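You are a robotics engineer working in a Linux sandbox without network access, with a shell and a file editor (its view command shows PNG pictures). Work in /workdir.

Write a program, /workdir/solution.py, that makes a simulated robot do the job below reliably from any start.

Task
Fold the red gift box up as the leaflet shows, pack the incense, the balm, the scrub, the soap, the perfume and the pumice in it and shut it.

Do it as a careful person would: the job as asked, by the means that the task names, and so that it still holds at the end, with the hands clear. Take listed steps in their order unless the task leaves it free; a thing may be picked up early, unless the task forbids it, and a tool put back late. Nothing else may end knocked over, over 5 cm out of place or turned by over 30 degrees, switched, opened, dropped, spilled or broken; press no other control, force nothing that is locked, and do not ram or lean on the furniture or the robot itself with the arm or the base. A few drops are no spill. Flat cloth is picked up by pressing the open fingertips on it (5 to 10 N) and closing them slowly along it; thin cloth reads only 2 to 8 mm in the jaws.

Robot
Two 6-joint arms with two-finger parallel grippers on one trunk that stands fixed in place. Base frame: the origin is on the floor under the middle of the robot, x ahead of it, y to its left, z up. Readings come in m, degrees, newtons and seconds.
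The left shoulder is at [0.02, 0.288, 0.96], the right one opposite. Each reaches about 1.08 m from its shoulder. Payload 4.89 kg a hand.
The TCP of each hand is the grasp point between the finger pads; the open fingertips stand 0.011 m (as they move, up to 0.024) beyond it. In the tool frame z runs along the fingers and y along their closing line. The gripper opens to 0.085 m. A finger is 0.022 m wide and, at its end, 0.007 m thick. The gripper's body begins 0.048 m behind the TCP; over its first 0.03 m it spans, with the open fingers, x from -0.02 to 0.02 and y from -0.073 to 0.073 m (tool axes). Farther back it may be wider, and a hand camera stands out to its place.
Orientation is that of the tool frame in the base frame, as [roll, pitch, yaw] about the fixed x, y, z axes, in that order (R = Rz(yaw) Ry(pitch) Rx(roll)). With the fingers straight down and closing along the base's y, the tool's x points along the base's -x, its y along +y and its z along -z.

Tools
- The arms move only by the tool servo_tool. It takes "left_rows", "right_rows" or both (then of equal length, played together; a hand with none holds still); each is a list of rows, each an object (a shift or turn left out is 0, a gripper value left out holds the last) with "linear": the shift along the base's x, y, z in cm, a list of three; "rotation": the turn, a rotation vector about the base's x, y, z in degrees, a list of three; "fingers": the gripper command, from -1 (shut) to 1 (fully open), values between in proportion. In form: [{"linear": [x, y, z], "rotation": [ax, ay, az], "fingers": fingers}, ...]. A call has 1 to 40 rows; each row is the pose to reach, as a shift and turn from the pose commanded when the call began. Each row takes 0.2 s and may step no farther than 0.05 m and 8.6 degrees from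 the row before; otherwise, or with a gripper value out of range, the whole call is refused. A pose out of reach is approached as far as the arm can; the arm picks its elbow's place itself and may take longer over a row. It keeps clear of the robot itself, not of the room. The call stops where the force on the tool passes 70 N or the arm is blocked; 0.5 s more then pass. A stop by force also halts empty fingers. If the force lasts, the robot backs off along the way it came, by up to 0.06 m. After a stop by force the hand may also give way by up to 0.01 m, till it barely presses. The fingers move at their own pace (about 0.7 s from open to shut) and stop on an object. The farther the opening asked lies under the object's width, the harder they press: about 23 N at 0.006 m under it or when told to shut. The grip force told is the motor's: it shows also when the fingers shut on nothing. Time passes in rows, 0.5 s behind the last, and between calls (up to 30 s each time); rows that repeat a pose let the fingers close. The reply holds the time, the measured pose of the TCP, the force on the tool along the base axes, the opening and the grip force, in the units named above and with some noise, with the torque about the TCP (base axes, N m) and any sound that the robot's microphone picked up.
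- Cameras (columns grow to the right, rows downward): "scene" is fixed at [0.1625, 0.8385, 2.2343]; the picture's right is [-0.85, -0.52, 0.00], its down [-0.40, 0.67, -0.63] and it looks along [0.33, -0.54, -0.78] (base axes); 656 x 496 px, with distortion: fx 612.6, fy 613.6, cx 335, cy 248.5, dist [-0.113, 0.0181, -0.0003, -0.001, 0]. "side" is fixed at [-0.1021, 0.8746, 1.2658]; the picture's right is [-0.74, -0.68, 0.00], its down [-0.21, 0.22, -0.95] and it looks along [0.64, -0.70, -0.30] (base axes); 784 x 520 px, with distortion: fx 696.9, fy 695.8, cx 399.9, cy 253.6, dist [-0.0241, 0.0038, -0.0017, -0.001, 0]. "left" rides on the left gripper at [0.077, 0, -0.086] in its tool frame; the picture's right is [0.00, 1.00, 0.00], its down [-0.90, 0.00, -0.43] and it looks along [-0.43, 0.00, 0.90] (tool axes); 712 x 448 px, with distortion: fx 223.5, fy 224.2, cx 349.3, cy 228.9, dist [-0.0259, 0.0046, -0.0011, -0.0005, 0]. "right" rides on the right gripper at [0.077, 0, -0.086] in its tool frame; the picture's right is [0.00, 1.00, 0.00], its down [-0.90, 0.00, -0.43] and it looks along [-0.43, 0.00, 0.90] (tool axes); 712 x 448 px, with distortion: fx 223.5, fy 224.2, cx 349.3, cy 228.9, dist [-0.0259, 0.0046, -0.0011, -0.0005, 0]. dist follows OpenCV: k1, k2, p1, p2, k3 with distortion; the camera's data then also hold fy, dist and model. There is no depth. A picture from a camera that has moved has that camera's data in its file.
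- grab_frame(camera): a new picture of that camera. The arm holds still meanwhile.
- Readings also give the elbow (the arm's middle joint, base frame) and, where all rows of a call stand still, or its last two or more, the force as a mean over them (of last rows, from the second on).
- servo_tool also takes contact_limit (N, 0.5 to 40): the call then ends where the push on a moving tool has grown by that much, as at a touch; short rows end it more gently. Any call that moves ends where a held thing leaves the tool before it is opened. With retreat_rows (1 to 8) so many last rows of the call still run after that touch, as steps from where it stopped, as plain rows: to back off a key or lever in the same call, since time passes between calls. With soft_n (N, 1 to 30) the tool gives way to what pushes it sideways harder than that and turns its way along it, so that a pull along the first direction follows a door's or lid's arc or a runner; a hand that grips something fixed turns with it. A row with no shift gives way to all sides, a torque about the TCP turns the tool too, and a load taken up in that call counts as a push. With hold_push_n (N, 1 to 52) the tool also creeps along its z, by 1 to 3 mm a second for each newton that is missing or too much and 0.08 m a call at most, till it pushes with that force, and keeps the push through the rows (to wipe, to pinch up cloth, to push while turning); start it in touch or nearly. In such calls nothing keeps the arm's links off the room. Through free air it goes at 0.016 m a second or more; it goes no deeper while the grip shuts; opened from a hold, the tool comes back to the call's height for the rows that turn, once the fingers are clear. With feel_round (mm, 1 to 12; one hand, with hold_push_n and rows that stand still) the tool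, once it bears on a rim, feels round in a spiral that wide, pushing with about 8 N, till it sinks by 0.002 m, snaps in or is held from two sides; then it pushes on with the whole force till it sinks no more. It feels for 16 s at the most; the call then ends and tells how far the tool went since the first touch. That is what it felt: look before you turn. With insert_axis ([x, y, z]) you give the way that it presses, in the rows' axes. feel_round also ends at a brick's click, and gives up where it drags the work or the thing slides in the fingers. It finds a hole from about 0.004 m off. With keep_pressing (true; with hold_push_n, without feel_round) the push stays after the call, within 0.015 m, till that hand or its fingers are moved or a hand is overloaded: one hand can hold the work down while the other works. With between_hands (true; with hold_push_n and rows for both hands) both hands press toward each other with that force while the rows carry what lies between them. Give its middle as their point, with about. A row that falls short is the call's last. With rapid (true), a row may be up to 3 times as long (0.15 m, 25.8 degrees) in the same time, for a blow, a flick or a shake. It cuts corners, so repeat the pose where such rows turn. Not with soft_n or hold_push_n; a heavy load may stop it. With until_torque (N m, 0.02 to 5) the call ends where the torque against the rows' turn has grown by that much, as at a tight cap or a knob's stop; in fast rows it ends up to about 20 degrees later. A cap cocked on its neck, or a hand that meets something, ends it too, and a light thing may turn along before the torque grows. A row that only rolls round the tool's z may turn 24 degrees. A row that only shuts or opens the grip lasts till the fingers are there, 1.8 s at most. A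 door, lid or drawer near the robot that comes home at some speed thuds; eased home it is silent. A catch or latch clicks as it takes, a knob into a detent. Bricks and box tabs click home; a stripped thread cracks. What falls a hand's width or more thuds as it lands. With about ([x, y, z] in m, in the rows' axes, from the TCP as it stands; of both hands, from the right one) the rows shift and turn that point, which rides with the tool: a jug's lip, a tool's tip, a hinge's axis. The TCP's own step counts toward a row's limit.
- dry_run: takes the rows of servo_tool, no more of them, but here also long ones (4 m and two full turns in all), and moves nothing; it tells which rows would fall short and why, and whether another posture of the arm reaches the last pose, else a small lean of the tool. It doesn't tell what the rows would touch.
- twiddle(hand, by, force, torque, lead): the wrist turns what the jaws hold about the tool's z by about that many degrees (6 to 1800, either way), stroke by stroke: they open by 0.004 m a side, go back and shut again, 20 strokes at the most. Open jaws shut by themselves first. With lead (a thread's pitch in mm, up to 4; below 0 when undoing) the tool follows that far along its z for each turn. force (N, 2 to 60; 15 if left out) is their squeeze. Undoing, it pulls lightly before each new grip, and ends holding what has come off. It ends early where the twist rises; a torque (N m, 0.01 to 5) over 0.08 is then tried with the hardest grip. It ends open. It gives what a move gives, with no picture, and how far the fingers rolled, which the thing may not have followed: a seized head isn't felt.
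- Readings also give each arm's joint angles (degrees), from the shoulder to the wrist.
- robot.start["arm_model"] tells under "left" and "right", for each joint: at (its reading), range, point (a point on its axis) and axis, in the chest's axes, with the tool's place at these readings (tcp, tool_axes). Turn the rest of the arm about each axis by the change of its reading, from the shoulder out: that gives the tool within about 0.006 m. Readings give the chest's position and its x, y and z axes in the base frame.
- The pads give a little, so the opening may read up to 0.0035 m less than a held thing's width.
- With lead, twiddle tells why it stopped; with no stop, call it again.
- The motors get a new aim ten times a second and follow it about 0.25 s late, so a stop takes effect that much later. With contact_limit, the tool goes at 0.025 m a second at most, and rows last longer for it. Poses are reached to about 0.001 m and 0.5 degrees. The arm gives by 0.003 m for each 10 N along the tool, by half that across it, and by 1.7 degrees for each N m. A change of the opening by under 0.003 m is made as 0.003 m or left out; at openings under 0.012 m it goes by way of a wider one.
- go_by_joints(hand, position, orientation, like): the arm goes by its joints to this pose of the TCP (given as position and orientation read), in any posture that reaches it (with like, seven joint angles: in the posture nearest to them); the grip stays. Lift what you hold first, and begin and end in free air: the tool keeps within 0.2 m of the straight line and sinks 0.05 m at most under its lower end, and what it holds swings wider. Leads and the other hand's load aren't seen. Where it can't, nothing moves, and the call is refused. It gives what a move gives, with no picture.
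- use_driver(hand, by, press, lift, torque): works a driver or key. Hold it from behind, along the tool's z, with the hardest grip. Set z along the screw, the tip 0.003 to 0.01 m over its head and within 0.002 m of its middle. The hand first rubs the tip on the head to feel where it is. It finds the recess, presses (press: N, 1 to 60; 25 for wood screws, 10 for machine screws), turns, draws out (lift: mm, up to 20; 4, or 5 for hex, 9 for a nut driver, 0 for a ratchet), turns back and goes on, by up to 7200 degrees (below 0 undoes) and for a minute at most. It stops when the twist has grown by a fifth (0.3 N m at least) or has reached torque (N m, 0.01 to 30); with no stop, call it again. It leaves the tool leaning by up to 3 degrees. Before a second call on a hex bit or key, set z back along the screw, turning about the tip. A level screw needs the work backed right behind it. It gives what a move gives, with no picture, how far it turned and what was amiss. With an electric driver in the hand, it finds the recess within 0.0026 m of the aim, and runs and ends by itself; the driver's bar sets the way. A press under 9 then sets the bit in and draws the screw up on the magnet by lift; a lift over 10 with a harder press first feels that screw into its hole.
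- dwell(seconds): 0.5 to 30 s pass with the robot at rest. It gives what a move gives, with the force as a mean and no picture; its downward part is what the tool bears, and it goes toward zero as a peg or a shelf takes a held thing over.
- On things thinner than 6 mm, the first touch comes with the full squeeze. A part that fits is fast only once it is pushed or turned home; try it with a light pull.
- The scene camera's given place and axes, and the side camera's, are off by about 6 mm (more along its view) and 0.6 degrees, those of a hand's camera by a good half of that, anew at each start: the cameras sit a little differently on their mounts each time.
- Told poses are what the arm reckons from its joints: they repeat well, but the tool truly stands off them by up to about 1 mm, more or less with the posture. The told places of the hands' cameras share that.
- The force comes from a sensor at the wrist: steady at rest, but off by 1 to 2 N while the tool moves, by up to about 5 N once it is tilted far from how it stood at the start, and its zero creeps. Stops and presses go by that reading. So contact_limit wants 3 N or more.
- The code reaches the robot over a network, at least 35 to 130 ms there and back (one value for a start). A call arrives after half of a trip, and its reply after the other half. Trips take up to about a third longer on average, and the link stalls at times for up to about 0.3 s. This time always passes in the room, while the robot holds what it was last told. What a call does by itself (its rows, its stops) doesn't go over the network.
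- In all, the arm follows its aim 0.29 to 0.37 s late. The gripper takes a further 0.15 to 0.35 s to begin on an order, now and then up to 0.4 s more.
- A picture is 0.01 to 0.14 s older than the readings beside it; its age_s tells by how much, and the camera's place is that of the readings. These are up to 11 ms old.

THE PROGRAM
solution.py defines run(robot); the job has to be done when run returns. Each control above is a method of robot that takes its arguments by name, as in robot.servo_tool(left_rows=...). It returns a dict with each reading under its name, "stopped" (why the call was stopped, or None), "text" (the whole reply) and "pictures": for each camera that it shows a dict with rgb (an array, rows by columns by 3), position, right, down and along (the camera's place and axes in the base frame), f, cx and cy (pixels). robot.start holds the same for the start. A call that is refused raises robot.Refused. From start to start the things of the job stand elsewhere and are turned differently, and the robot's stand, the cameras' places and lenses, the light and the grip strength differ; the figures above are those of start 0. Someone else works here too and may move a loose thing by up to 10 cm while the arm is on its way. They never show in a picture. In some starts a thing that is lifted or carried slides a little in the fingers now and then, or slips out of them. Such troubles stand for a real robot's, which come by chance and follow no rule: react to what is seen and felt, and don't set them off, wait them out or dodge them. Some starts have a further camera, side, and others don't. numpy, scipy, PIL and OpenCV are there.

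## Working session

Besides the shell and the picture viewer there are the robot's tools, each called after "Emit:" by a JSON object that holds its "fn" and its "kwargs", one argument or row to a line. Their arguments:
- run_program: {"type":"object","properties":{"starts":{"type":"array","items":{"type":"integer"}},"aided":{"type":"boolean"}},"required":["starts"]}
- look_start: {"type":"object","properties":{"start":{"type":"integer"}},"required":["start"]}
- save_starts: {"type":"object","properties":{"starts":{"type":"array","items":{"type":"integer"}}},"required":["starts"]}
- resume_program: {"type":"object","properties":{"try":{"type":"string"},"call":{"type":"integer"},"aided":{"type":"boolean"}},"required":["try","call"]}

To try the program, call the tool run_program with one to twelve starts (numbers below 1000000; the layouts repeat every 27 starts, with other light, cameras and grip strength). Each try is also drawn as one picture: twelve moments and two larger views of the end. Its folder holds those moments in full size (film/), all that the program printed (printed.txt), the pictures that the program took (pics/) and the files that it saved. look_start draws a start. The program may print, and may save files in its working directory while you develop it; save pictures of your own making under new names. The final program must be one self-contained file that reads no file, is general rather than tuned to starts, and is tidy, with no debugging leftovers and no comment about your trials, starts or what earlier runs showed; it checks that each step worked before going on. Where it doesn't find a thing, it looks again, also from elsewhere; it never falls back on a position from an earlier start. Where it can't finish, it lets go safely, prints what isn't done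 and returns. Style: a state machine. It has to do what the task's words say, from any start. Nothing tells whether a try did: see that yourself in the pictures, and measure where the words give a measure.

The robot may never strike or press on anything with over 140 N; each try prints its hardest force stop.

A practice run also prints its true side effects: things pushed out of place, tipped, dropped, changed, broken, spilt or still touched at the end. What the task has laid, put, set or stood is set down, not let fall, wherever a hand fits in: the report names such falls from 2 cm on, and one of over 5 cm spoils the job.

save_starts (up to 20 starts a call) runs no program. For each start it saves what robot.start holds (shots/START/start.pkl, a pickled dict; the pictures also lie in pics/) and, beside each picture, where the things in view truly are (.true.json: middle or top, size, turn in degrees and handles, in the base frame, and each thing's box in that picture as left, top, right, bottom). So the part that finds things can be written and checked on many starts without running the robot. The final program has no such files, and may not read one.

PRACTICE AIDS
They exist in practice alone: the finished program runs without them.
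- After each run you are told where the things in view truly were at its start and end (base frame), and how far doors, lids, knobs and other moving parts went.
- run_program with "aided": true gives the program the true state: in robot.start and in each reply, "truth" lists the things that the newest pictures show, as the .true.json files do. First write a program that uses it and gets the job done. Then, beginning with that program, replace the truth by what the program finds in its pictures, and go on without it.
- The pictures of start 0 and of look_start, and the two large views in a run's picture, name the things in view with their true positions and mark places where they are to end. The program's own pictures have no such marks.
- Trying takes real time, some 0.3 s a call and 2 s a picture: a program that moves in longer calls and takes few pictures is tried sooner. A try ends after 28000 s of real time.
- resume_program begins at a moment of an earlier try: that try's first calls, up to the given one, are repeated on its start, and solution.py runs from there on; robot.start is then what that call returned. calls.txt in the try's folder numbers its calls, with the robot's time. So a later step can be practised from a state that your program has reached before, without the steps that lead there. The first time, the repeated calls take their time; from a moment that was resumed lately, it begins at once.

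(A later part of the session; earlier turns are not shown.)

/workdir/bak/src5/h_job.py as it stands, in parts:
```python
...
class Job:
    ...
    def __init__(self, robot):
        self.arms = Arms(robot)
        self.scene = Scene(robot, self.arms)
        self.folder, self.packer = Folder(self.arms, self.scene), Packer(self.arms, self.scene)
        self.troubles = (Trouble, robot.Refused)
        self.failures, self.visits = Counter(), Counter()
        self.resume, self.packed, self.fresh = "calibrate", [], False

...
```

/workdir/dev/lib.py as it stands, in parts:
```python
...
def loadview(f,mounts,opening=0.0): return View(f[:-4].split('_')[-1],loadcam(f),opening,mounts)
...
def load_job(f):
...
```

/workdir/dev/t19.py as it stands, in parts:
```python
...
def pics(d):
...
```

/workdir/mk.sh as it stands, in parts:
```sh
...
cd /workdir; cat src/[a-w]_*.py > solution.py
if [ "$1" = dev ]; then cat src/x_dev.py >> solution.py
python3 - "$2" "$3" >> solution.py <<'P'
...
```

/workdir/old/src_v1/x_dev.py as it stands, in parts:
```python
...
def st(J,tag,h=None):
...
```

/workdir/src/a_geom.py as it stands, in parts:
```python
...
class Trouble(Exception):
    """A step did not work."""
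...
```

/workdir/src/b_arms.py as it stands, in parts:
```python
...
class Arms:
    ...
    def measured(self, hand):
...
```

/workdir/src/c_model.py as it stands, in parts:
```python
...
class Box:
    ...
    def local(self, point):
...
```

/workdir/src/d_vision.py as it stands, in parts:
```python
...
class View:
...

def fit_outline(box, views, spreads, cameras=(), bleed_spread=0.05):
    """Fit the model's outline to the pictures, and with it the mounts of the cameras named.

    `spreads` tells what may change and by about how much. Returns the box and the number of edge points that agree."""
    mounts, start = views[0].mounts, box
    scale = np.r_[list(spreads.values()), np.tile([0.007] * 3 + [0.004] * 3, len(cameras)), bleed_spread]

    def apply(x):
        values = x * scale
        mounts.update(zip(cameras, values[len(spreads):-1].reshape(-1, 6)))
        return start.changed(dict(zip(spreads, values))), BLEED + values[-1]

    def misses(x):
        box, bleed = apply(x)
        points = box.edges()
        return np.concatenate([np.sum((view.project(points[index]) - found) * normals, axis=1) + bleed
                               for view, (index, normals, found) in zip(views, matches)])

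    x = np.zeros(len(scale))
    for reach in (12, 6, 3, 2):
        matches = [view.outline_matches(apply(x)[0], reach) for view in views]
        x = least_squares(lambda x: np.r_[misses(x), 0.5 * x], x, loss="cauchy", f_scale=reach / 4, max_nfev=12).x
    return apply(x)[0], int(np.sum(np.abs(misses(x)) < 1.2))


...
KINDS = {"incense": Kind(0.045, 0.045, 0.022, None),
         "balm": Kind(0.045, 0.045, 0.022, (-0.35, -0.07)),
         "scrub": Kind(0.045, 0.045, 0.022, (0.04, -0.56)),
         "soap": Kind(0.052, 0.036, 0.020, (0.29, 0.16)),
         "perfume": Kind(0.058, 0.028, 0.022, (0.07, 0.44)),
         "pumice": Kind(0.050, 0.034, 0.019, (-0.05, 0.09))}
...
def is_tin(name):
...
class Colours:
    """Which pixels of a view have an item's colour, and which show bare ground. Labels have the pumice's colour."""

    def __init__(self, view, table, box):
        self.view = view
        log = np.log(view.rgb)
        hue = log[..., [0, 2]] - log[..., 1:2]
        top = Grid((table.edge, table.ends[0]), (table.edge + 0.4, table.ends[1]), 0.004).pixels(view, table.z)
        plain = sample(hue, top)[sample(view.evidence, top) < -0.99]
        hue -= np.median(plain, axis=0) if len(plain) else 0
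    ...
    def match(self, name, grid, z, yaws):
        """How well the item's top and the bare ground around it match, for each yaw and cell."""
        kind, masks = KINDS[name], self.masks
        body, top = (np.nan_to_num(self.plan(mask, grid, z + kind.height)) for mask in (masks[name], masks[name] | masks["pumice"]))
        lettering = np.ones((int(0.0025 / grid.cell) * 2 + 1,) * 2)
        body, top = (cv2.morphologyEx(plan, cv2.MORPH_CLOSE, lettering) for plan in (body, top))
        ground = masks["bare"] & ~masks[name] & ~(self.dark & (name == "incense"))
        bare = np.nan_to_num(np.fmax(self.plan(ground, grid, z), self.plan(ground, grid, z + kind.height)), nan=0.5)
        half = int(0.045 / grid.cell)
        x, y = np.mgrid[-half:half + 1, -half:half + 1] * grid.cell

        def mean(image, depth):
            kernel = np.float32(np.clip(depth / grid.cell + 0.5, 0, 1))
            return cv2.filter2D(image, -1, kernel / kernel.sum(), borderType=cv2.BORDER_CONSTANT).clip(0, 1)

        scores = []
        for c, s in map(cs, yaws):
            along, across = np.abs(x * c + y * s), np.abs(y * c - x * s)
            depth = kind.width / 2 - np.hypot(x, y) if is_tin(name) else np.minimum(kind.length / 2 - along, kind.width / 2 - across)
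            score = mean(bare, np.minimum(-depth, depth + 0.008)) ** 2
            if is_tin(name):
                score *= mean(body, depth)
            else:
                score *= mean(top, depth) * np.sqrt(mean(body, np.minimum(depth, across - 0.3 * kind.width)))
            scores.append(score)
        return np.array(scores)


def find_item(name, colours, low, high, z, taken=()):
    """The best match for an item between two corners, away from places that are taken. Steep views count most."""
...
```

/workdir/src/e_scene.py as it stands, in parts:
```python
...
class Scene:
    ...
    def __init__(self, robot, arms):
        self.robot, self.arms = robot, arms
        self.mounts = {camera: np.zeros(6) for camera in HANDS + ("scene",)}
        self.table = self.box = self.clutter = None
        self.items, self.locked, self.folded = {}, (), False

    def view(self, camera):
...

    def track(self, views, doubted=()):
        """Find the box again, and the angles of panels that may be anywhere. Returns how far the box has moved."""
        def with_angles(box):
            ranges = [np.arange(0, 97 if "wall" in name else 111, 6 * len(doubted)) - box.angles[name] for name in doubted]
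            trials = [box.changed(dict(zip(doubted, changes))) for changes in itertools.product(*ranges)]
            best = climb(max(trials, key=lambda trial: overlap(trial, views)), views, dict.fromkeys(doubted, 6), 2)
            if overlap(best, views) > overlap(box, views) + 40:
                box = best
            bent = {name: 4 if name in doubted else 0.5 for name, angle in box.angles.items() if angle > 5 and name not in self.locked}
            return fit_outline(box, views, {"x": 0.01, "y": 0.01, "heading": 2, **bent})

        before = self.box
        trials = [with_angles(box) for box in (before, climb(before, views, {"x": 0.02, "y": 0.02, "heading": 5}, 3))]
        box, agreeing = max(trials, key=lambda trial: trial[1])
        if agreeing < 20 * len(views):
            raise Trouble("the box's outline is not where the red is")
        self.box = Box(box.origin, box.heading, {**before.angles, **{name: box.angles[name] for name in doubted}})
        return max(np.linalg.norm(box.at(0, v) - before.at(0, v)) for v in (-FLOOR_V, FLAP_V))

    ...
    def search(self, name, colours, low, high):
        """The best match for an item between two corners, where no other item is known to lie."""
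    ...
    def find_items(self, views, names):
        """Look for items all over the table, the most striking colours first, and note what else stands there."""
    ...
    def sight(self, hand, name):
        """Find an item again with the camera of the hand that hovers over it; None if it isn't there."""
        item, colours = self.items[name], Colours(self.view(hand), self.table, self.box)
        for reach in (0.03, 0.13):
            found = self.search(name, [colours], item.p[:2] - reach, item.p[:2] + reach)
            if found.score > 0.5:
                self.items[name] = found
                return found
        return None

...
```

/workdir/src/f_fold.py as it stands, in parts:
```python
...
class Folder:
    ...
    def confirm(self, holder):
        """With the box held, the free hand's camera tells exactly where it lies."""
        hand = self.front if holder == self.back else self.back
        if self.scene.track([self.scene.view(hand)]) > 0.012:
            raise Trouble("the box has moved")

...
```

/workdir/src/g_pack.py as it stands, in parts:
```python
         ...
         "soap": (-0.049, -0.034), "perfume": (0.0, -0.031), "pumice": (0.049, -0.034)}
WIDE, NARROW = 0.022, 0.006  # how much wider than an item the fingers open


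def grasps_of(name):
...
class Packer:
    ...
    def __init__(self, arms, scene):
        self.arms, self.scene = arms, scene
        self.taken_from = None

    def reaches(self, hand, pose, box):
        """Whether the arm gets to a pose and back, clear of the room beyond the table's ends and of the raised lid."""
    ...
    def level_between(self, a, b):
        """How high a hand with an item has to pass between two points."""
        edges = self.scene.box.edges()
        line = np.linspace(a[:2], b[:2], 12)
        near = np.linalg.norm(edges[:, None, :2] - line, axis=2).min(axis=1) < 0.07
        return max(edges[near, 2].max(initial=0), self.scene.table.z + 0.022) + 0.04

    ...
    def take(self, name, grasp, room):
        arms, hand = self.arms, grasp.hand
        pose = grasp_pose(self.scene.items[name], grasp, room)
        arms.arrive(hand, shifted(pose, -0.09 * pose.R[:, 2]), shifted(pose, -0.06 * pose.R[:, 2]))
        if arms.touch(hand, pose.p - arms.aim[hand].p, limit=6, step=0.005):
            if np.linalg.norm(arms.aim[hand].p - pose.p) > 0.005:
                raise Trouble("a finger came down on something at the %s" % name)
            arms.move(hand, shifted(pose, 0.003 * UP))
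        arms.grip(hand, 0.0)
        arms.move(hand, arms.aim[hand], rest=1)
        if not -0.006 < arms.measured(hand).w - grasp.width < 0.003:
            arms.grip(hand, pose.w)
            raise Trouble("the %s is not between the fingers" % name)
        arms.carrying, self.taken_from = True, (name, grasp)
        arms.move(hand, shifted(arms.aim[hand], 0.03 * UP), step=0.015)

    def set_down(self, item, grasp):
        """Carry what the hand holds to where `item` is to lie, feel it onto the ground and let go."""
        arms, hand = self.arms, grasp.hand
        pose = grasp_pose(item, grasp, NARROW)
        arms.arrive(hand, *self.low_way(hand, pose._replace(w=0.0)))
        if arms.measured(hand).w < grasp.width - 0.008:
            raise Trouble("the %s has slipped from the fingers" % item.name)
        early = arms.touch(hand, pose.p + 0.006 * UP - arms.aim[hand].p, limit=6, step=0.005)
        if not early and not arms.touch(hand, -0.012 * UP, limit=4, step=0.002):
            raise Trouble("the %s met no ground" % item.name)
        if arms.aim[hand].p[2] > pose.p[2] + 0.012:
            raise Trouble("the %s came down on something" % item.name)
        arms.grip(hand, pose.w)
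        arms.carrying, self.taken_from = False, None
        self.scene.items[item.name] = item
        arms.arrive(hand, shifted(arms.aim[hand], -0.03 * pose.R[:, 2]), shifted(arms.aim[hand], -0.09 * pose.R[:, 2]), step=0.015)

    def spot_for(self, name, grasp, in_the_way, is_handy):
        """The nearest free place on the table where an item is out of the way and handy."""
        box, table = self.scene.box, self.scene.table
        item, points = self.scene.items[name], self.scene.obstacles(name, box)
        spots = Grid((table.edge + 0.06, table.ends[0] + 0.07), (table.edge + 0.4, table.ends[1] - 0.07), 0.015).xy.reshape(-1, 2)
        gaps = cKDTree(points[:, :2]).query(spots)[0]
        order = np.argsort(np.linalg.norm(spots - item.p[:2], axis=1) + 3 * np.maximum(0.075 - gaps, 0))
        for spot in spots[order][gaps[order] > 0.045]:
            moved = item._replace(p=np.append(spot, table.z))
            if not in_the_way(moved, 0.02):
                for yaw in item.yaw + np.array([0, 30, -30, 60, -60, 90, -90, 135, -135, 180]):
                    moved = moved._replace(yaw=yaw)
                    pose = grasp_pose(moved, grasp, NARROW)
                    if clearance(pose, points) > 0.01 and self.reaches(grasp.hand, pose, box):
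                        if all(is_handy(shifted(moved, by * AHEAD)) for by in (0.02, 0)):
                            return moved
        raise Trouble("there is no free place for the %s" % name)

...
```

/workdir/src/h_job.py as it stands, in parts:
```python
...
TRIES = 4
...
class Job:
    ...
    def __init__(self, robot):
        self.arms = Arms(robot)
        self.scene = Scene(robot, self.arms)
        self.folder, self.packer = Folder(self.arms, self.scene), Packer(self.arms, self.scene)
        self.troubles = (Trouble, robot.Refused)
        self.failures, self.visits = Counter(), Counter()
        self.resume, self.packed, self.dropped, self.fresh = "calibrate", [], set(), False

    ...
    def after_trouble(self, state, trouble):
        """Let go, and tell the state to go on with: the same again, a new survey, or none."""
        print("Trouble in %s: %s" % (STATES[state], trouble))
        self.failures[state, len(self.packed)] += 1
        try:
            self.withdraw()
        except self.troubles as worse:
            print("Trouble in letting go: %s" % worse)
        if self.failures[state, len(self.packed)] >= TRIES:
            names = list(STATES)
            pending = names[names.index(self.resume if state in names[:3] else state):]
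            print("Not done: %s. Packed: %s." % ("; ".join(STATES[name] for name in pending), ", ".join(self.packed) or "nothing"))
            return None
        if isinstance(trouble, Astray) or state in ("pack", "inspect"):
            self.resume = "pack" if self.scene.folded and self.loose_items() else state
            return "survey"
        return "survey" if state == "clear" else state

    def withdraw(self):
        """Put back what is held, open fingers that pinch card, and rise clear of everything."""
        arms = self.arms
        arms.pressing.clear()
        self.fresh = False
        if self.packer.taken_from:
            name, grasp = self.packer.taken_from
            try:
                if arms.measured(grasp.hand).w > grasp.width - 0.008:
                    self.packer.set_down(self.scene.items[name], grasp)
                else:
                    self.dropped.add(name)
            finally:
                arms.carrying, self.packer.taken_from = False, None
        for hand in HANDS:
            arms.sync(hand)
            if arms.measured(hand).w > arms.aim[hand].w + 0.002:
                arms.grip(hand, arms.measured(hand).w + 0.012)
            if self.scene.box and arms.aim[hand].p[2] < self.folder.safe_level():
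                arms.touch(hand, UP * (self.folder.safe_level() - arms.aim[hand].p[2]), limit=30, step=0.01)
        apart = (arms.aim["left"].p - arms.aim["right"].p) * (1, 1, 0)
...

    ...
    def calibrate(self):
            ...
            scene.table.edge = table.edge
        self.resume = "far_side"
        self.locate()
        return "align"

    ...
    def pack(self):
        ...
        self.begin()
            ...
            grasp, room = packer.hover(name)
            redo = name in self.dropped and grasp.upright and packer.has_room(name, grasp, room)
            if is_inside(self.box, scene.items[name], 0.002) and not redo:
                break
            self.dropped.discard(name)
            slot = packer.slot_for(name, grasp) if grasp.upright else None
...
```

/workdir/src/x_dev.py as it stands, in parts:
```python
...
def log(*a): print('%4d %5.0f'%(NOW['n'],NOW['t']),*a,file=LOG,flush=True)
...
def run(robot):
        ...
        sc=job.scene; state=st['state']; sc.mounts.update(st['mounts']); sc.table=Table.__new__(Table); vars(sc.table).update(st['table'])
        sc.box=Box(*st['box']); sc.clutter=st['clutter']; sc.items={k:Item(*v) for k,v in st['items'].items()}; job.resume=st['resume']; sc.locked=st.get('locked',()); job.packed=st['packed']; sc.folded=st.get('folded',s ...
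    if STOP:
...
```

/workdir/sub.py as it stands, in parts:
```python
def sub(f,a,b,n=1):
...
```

View /tmp/a.png

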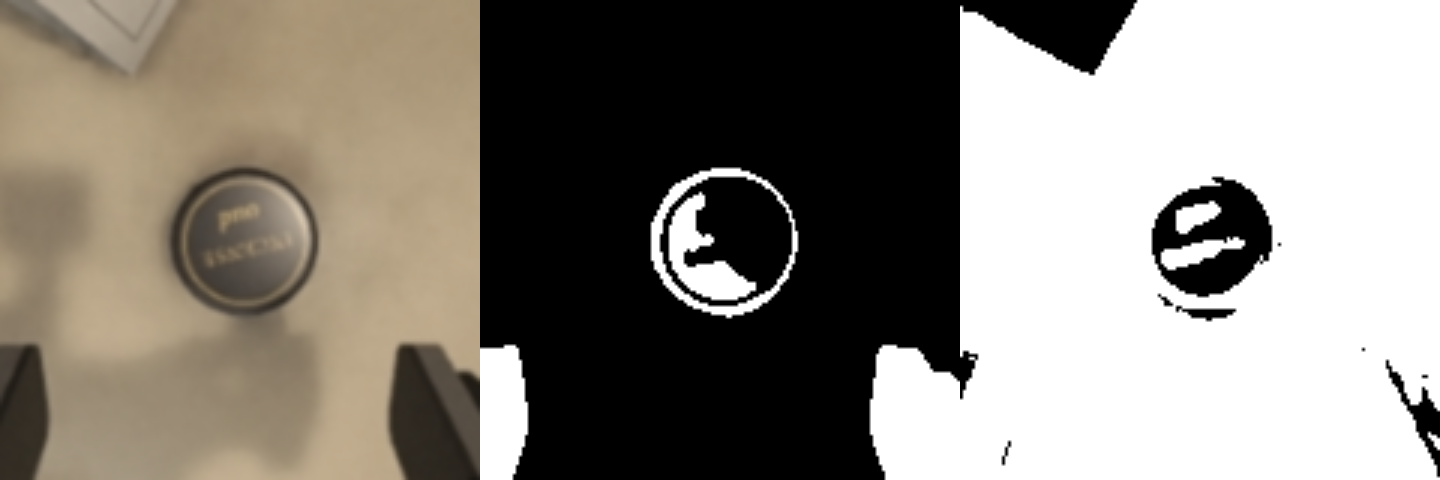

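```bash
cd /workdir && python3 - <<'P'
from sub import sub
sub('d_vision.py','''            score = mean(bare, np.minimum(-depth, depth + 0.008)) ** 2
            if is_tin(name):
                score *= mean(body, depth)
            else:
                score *= mean(top, depth) * np.sqrt(mean(body, np.minimum(depth, across - 0.3 * kind.width)))
            scores.append(score)
''','''            unlabelled = depth if is_tin(name) else np.minimum(depth, across - 0.3 * kind.width)
            scores.append(mean(bare, np.minimum(-depth, depth + 0.008)) ** 2 * mean(top, depth) * np.sqrt(mean(body, unlabelled)))
''')
sub('d_vision.py','Labels have the pumice\'s colour.','Labels and glare have the pumice\'s colour.')
sub('d_vision.py','cameras=(), bleed_spread=0.05):','cameras=(), bleed_spread=0.05, slack=1.2):')
sub('d_vision.py','np.abs(misses(x)) < 1.2','np.abs(misses(x)) < slack')
sub('e_scene.py','def track(self, views, doubted=()):','def track(self, views, doubted=(), least=40):')
sub('e_scene.py','"heading": 2, **bent})','"heading": 2, **bent}, slack=1.2 if self.calibrated else 3)')
sub('e_scene.py','if agreeing < 20 * len(views):','if agreeing < least:')
sub('e_scene.py','self.items, self.locked, self.folded = {}, (), False','self.items, self.locked, self.calibrated, self.folded = {}, (), False, False')
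sub('f_fold.py','self.scene.track([self.scene.view(hand)]) > 0.012','self.scene.track([self.scene.view(hand)], least=12) > 0.012')
sub('h_job.py','''        self.resume = "far_side"
''','''        scene.calibrated, self.resume = True, "far_side"
''')
sub('x_dev.py',"sc.folded=st.get(","sc.calibrated=st['resume']!='calibrate'; sc.folded=st.get(")
sub('/workdir/dev/lib.py',"sc.folded=st.get(","sc.calibrated=st['resume']!='calibrate'; sc.folded=st.get(")
sub('e_scene.py','''        for reach in (0.03, 0.13):
            found = self.search(name, [colours], item.p[:2] - reach, item.p[:2] + reach)
            if found.score > 0.5:
''','''        for reach, least in ((0.03, 0.55), (0.13, 0.4)):
            found = self.search(name, [colours], item.p[:2] - reach, item.p[:2] + reach)
            if found.score > least:
''')
sub('g_pack.py','''        self.taken_from = None

''','''        self.held, self.dropped = None, set()

''')
sub('g_pack.py','arms.carrying, self.taken_from = True, (name, grasp)','arms.carrying, self.held = True, (name, grasp)')
sub('g_pack.py','arms.carrying, self.taken_from = False, None','arms.carrying, self.held = False, None')
sub('g_pack.py','''    def set_down(self, item, grasp):
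        """Carry what the hand holds to where `item` is to lie, feel it onto the ground and let go."""
''','''    def set_down(self, item, grasp, slid=0.016):
        """Carry what the hand holds to where `item` is to lie, feel it onto the ground and let go.

        It may have `slid` down in the fingers; a touch that comes sooner still is one on something else."""
''')
sub('g_pack.py','''        if arms.measured(hand).w < grasp.width - 0.008:
            raise Trouble("the %s has slipped from the fingers" % item.name)
''','''        if arms.measured(hand).w < EMPTY:
            raise Trouble("the %s has slipped from the fingers" % item.name)
''')
sub('g_pack.py','pose.p[2] + 0.012:','pose.p[2] + slid:')
sub('g_pack.py','''    def spot_for(self''','''    def put_back(self):
        """What a hand still holds goes back to where it was taken from."""
        name, grasp = self.held
        if self.arms.measured(grasp.hand).w < EMPTY:
            self.arms.carrying, self.held = False, None
            self.dropped.add(name)
        else:
            self.set_down(self.scene.items[name], grasp, slid=np.inf)

    def spot_for(self''')
sub('g_pack.py','''WIDE, NARROW = 0.022, 0.006  # how much wider than an item the fingers open
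''','''WIDE, NARROW = 0.022, 0.006  # how much wider than an item the fingers open
EMPTY = 0.012  # fingers that shut farther hold no item
''')
sub('g_pack.py','self.scene.table.z + 0.022) + 0.04','self.scene.table.z + 0.018) + 0.047')
sub('h_job.py','''        if self.packer.taken_from:
            name, grasp = self.packer.taken_from
            try:
                if arms.measured(grasp.hand).w > grasp.width - 0.008:
                    self.packer.set_down(self.scene.items[name], grasp)
                else:
                    self.dropped.add(name)
            finally:
                arms.carrying, self.packer.taken_from = False, None
''','''        if self.packer.held:
            self.packer.put_back()
''')
sub('h_job.py','''        try:
            self.withdraw()
        except self.troubles as worse:
            print("Trouble in letting go: %s" % worse)
        if self.failures[state, len(self.packed)] >= TRIES:
''','''        if not any(self.tries_to_withdraw() for _ in range(TRIES)) or self.failures[state, len(self.packed)] >= TRIES:
''')
sub('h_job.py','''    def withdraw(self):''','''    def tries_to_withdraw(self):
        try:
            self.withdraw()
        except self.troubles as trouble:
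            print("Trouble in letting go: %s" % trouble)
            return False
        return True

    def withdraw(self):''')
sub('h_job.py','self.resume, self.packed, self.dropped, self.fresh = "calibrate", [], set(), False','self.resume, self.packed, self.fresh = "calibrate", [], False')
sub('h_job.py','name in self.dropped and','name in packer.dropped and')
sub('h_job.py','self.dropped.discard','packer.dropped.discard')
P
cat > dev/t21.py <<'P'
# replay of sight() and find_items() against the truth
from t19 import *
import re
def one(d):
    F=pics(d); states=sorted(glob.glob(d+'/state_*.pkl')); sn=[int(f[-7:-4]) for f in states]; out=[]; L=open(d+'/log.txt').read().split('\n')
    for i,l in enumerate(L):
        m=re.match(r"\s*(\d+)\s+\d+ sight (\w+) \[(.*?)\] (\S+) s(\S+) err \[(.*?)\]",l)
        if m:
            n=int(m[1]); job=load_job([f for f,s in zip(states,sn) if s<n][-1]); sc=job.scene; p=np.array(m[3].split(),float); true=p[:2]-np.array(m[6].split(),float)/1000
            inside=abs(sc.box.local(p)[1])<0.08 and abs(sc.box.local(p)[0])<0.1
            v=loadview(F[n],sc.mounts,KINDS[m[2]].width+(0.006 if inside else 0.022)); c=[Colours(v,sc.table,sc.box)]
            if inside and sc.folded==False: continue
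            sc.items={k:it for k,it in sc.items.items() if np.linalg.norm(it.p[:2]-p[:2])>0.03}
            f=sc.search(m[2],c,p[:2]-0.03,p[:2]+0.03)
            others=[q.p for q in sc.items.values() if q.name!=m[2]]+[p+[a,b,0] for a in (-.015,0,.015) for b in (-.015,0,.015)]
            g=find_item(m[2],c,p[:2]-0.13,p[:2]+0.13,p[2],others)
            out.append((m[2],inside,float(m[5]),f.score,1000*np.linalg.norm(f.p[:2]-true),1000*np.linalg.norm(p[:2]-true),g.score))
    return out
if __name__=='__main__':
    with Pool(4) as p: R=sum(p.map(one,sorted(glob.glob('/workdir/runs/04[56]_*'))),[])
    for n in KINDS:
        for ins in (0,1):
            A=np.array([r[2:] for r in R if r[0]==n and r[1]==ins]); print(n,ins,len(A),'old min %.2f new min %.2f | err new mean %.1f max %.1f old %.1f %.1f | false max %.2f'%(A[:,0].min(),A[:,1].min(),A[:,2].mean(),A[:,2].max(),A[:,3].mean(),A[:,3].max(),A[:,4].max()))
P
./mk.sh dev; cd dev; time python3 t21.py
```

```text
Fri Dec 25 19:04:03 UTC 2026
incense 0 33 old min 0.50 new min 0.61 | err new mean 1.8 max 5.5 old 1.9 5.1 | false max 0.10
incense 1 20 old min 0.86 new min 0.82 | err new mean 1.0 max 1.9 old 1.1 2.2 | false max 0.07
balm 0 28 old min 0.83 new min 0.80 | err new mean 1.1 max 3.2 old 1.2 3.6 | false max 0.07
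balm 1 22 old min 0.73 new min 0.75 | err new mean 1.5 max 2.7 old 1.5 3.0 | false max 0.06
scrub 0 29 old min 0.78 new min 0.75 | err new mean 1.3 max 3.7 old 1.3 3.6 | false max 0.07
scrub 1 20 old min 0.71 new min 0.71 | err new mean 1.4 max 2.3 old 1.3 2.0 | false max 0.05
soap 0 28 old min 0.64 new min 0.63 | err new mean 1.2 max 4.4 old 1.2 4.5 | false max 0.18
soap 1 20 old min 0.70 new min 0.70 | err new mean 1.5 max 2.7 old 1.5 3.2 | false max 0.10
perfume 0 29 old min 0.60 new min 0.60 | err new mean 1.5 max 5.8 old 1.4 6.1 | false max 0.32
perfume 1 20 old min 0.63 new min 0.63 | err new mean 1.2 max 2.4 old 1.2 3.2 | false max 0.14
pumice 0 31 old min 0.76 new min 0.75 | err new mean 1.8 max 5.7 old 1.9 6.1 | false max 0.41
pumice 1 20 old min 0.72 new min 0.71 | err new mean 1.2 max 2.8 old 1.1 3.2 | false max 0.49
real	0m32.900s
user	1m3.478s
sys	0m1.221s
```

```bash
cd /workdir && cat mk.sh && wc -l src/*.py && cat src/a_geom.py src/b_arms.py
```

```text
#!/bin/bash
# mk.sh [dev [STOP_STATE|-] [state.pkl]]   (no args: the final program)
cd /workdir; cat src/[a-w]_*.py > solution.py
if [ "$1" = dev ]; then cat src/x_dev.py >> solution.py
python3 - "$2" "$3" >> solution.py <<'P'
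import sys,pickle
stop,f=sys.argv[1:3]; h=''
if f:
    st=pickle.load(open(f,'rb')); st['n']=int(f[-7:-4]); h=pickle.dumps(st).hex()
print('STOP=%r\nRESUME=%r'%('' if stop=='-' else stop,h))
P
fi
python3 -m py_compile solution.py; date
   70 src/a_geom.py
  180 src/b_arms.py
  103 src/c_model.py
  279 src/d_vision.py
  103 src/e_scene.py
  318 src/f_fold.py
  199 src/g_pack.py
  367 src/h_job.py
   90 src/x_dev.py
 1709 total
import itertools
import re
from collections import Counter, namedtuple

import cv2
import numpy as np
from scipy.optimize import least_squares
from scipy.spatial import cKDTree
from scipy.spatial.transform import Rotation

HANDS = ("left", "right")
UP = np.array([0.0, 0.0, 1.0])
AHEAD = np.array([1.0, 0.0, 0.0])
HALF_FINGER, PAD = 0.011, 0.007  # half a finger's width, and its thickness
Pose = namedtuple("Pose", "p R w")  # TCP position, tool axes as columns, opening


class Trouble(Exception):
    """A step did not work."""


class Astray(Trouble):
    """The box doesn't lie where it can be worked on."""


def unit(v):
    v = np.asarray(v, float)
    return v / np.linalg.norm(v)


def turn(axis, degrees):
    return Rotation.from_rotvec(unit(axis) * np.radians(degrees)).as_matrix()


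def cs(degrees):
    return np.cos(np.radians(degrees)), np.sin(np.radians(degrees))


def tool_axes(fingers, camera):
    """Tool orientation from where the fingers point and the side that the camera is on."""
    z = unit(fingers)
    x = unit(camera - z * (camera @ z))
    return np.column_stack([x, np.cross(z, x), z])


def tip_reach(opening):
    """How far the fingertips stand beyond the TCP; they swing forward as they close."""
    return np.sqrt(0.0575 ** 2 - (opening / 2 - 0.0057) ** 2) - 0.033


def tips_at(point, R, opening):
    """The pose that puts the middle between the two fingertips' ends at a point."""
    return Pose(point - R[:, 2] * tip_reach(opening), R, opening)


def tips_of(pose):
    return pose.p + pose.R[:, 2] * tip_reach(pose.w)


def shifted(pose, by):
    return pose._replace(p=pose.p + by)


def at_height(pose, z):
    return pose._replace(p=np.append(pose.p[:2], z))


def steps(a, b, size):
    """Values after a, up to and including b, at most `size` apart."""
    return np.linspace(a, b, int(np.ceil(abs(b - a) / size - 1e-9)) + 1)[1:]


class Chain:
    """One arm's kinematics, from the robot's own arm model."""

    def __init__(self, model, chest):
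        self.used = [i for i, axis in enumerate(model["axis"]) if any(axis)]
        self.angles, self.limits, self.axes = (np.array(model[key])[self.used] for key in ("at", "range", "axis"))
        self.points = np.array(model["point"])[self.used] + chest
        self.tcp, self.tool = np.array(model["tcp"]) + chest, np.array(model["tool_axes"]).T

    def forward(self, joints):
        R, shift, points, axes = np.eye(3), np.zeros(3), [], []
        for point, axis, change in zip(self.points, self.axes, joints - self.angles):
            points.append(R @ point + shift)
            axes.append(R @ axis)
            joint = turn(axis, change)
            shift, R = shift + R @ (point - joint @ point), R @ joint
        return R @ self.tcp + shift, R @ self.tool, np.array(points), np.array(axes)

    def solve(self, pose):
        """Joint angles for a pose, or None where it is out of reach or near a joint's limit."""
        joints = self.angles.copy()
        for _ in range(40):
            p, R, points, axes = self.forward(joints)
            error = np.r_[pose.p - p, 0.3 * Rotation.from_matrix(pose.R @ R.T).as_rotvec()]
            if np.linalg.norm(error) < 2e-4:
                joints[5] = (joints[5] + 180) % 360 - 180
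                inside = (joints > self.limits[:, 0] + 4) & (joints < self.limits[:, 1] - 4)
                return joints if inside.all() else None
            J = np.vstack([np.cross(axes, p - points).T, 0.3 * axes.T])
            change = np.degrees(J.T @ np.linalg.solve(J @ J.T + 1e-4 * np.eye(6), error))
            joints += change * min(1, 25 / np.abs(change[:5]).max())
        return None


class Arms:
    """Plays paths of absolute poses and keeps track of what each hand was last told."""

    def __init__(self, robot):
        self.robot = robot
        self.last = robot.start
        self.aim = {hand: self.measured(hand) for hand in HANDS}
        self.pressing, self.carrying, self.clicks = {}, False, 0
        self.chain = {hand: Chain(robot.start["arm_model"][hand], robot.start["chest position"]) for hand in HANDS}

    def measured(self, hand):
        R = Rotation.from_euler("xyz", self.last[hand + "_orientation"], degrees=True).as_matrix()
        return Pose(np.array(self.last[hand + "_position"]), R, self.last[hand + "_opening"])

    def force(self, hand):
        return np.array(self.last.get(hand + "_mean force") or self.last[hand + "_ft_force"])

    def sync(self, hand):
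        """Go on from where the hand really is."""
        self.aim[hand] = self.measured(hand)._replace(w=self.aim[hand].w)

    def reaches(self, hand, pose, ends=(-np.inf, np.inf)):
        """Whether the arm gets to a pose with its elbow bent and its forearm between two y."""
        joints = self.chain[hand].solve(pose)
        return joints is not None and joints[2] > 14 and ends[0] < self.chain[hand].forward(joints)[2][3, 1] < ends[1]

    def forearm(self, hand, pose):
        """Points along the arm from its elbow to its wrist, at a pose within reach."""
        chain = self.chain[hand]
        points = chain.forward(chain.solve(pose))[2]
        return np.linspace(points[2:-1], points[3:], 12).reshape(-1, 3)

    def drawn_in(self, hand, pose):
        """A pose on the way, moved toward the shoulder as far as the arm needs."""
        inward = unit((self.chain[hand].points[0] - pose.p) * (1, 1, 0))
        nearer = (shifted(pose, by * inward) for by in np.arange(0, 0.2, 0.02))
        return next((trial for trial in nearer if self.reaches(hand, trial)), pose)

    def halfway(self, hand, goal):
        """An orientation on the way to a pose that keeps the wrist within its range."""
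        chain = self.chain[hand]
        joints = chain.solve(goal)
        if joints is None:
            raise Trouble("the %s hand can't reach %s" % (hand, goal.p.round(3)))
        return chain.forward((joints + np.array(self.last[hand + "_joint angles"])[chain.used]) / 2)[1]

    def rows_through(self, hand, poses, step=0.04, swing=8.0):
        rows, a = [], self.aim[hand]
        for b in poses:
            spin = Rotation.from_matrix(b.R @ a.R.T).as_rotvec()
            n = max(np.linalg.norm(b.p - a.p) / step, np.degrees(np.linalg.norm(spin)) / swing, 1)
            for t in steps(0, 1, 1 / n):
                rows.append(Pose(a.p + t * (b.p - a.p), Rotation.from_rotvec(t * spin).as_matrix() @ a.R, b.w))
            a = b
        return rows

    def _call(self, chunk, options):
        rows = {}
        for hand, poses in chunk.items():
            origin = self.aim[hand]
            rows[hand + "_rows"] = [{
                "linear": (100 * (pose.p - origin.p)).tolist(),
                "rotation": Rotation.from_matrix(pose.R @ origin.R.T).as_rotvec(degrees=True).tolist(),
                "fingers": float(np.clip(pose.w / 0.0425 - 1, -1, 1))} for pose in poses]
        self.last = self.robot.servo_tool(**rows, **options)
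        self.clicks += len(re.findall(r"\bclick\b", self.last["text"]))
        for hand, poses in chunk.items():
            self.aim[hand] = poses[-1]
        return self.last["stopped"]

    def play(self, paths, **options):
        """Play rows for one or both hands. Returns why it stopped early, or None."""
        length = max(len(rows) for rows in paths.values())
        paths = {hand: rows + rows[-1:] * (length - len(rows)) for hand, rows in paths.items()}
        while length:
            count = min(length, 40)
            for hand, rows in paths.items():
                turned = [Rotation.from_matrix(pose.R @ self.aim[hand].R.T).magnitude() for pose in rows[:count]]
                count = next((i for i, angle in enumerate(turned) if angle > 2.9), count)
            stop = self._call({hand: rows[:count] for hand, rows in paths.items()}, options)
            if stop:
                for hand in paths:
                    self.sync(hand)
                self.press_again([hand for hand in self.pressing if hand not in paths])
                if self.carrying or "left the tool" not in stop:
                    return stop
                count = min(int(re.search(r"row (\d+)", stop).group(1)), count)
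                paths = {hand: self.rows_through(hand, rows[count - 1:]) for hand, rows in paths.items()}
                return self.play(paths, **options)
            for hand in paths:
                give = 0.012 + np.linalg.norm(self.force(hand)) / 1200
                if np.linalg.norm(self.measured(hand).p - self.aim[hand].p) > give:
                    self.sync(hand)
                    return "the %s hand fell short" % hand
            paths = {hand: rows[count:] for hand, rows in paths.items()}
            length -= count
        return None

    def press_again(self, hands):
        """A stop of one hand makes the other give way too."""
        for hand in hands:
            self.sync(hand)
            self._call({hand: self.rows_through(hand, [self.pressing[hand]], step=0.005)}, {})

    def lean_on(self, hand, way, force, stiffness, reach):
        """Step along a direction until the hand pushes with a force. Returns how far it went to the first touch."""
        free, gone, push = self.force(hand), 0.0, 0.0
        while push < 0.85 * force:
            if gone > reach + force / stiffness:
                raise Trouble("the %s hand felt nothing to push on" % hand)
            step = (force - push) / stiffness
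            self.move(hand, shifted(self.aim[hand], way * step), step=0.004, rest=3)
            gone, push = gone + step, (free - self.force(hand)) @ way
        return gone - push / stiffness

    def move_both(self, paths, step=0.04, swing=8.0, rest=0, **options):
        """Move hands through lists of poses; `rest` rows at the end stand still and give a mean force."""
        rows = {hand: self.rows_through(hand, poses, step, swing) for hand, poses in paths.items()}
        stop = self.play({hand: poses + poses[-1:] * rest for hand, poses in rows.items()}, **options)
        if stop:
            raise Trouble(stop)

    def move(self, hand, *poses, **options):
        self.move_both({hand: poses}, **options)

    def arrive(self, hand, *poses, **options):
        """Move through free air and come to rest."""
        self.move(hand, *poses, rest=3, **options)
        self.sync(hand)

    def way_over(self, hand, pose, z):
        """Poses that lead up to a level, across and down to a pose."""
        a, b = (q if q.p[2] >= z else self.drawn_in(hand, at_height(q, z)) for q in (self.aim[hand], pose))
        return [a, self.drawn_in(hand, Pose((a.p + b.p) / 2, self.halfway(hand, pose), b.w)), b, pose]

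    def grip(self, hand, opening):
        self.move(hand, self.aim[hand]._replace(w=opening))

    def touch(self, hand, by, limit=4.0, step=0.003):
        """Feel along a shift until something is touched; tells whether it was."""
        stop = self.play({hand: self.rows_through(hand, [shifted(self.aim[hand], by)], step)}, contact_limit=limit)
        if stop and "left the tool" in stop:
            raise Trouble(stop)
        return stop is not None
```

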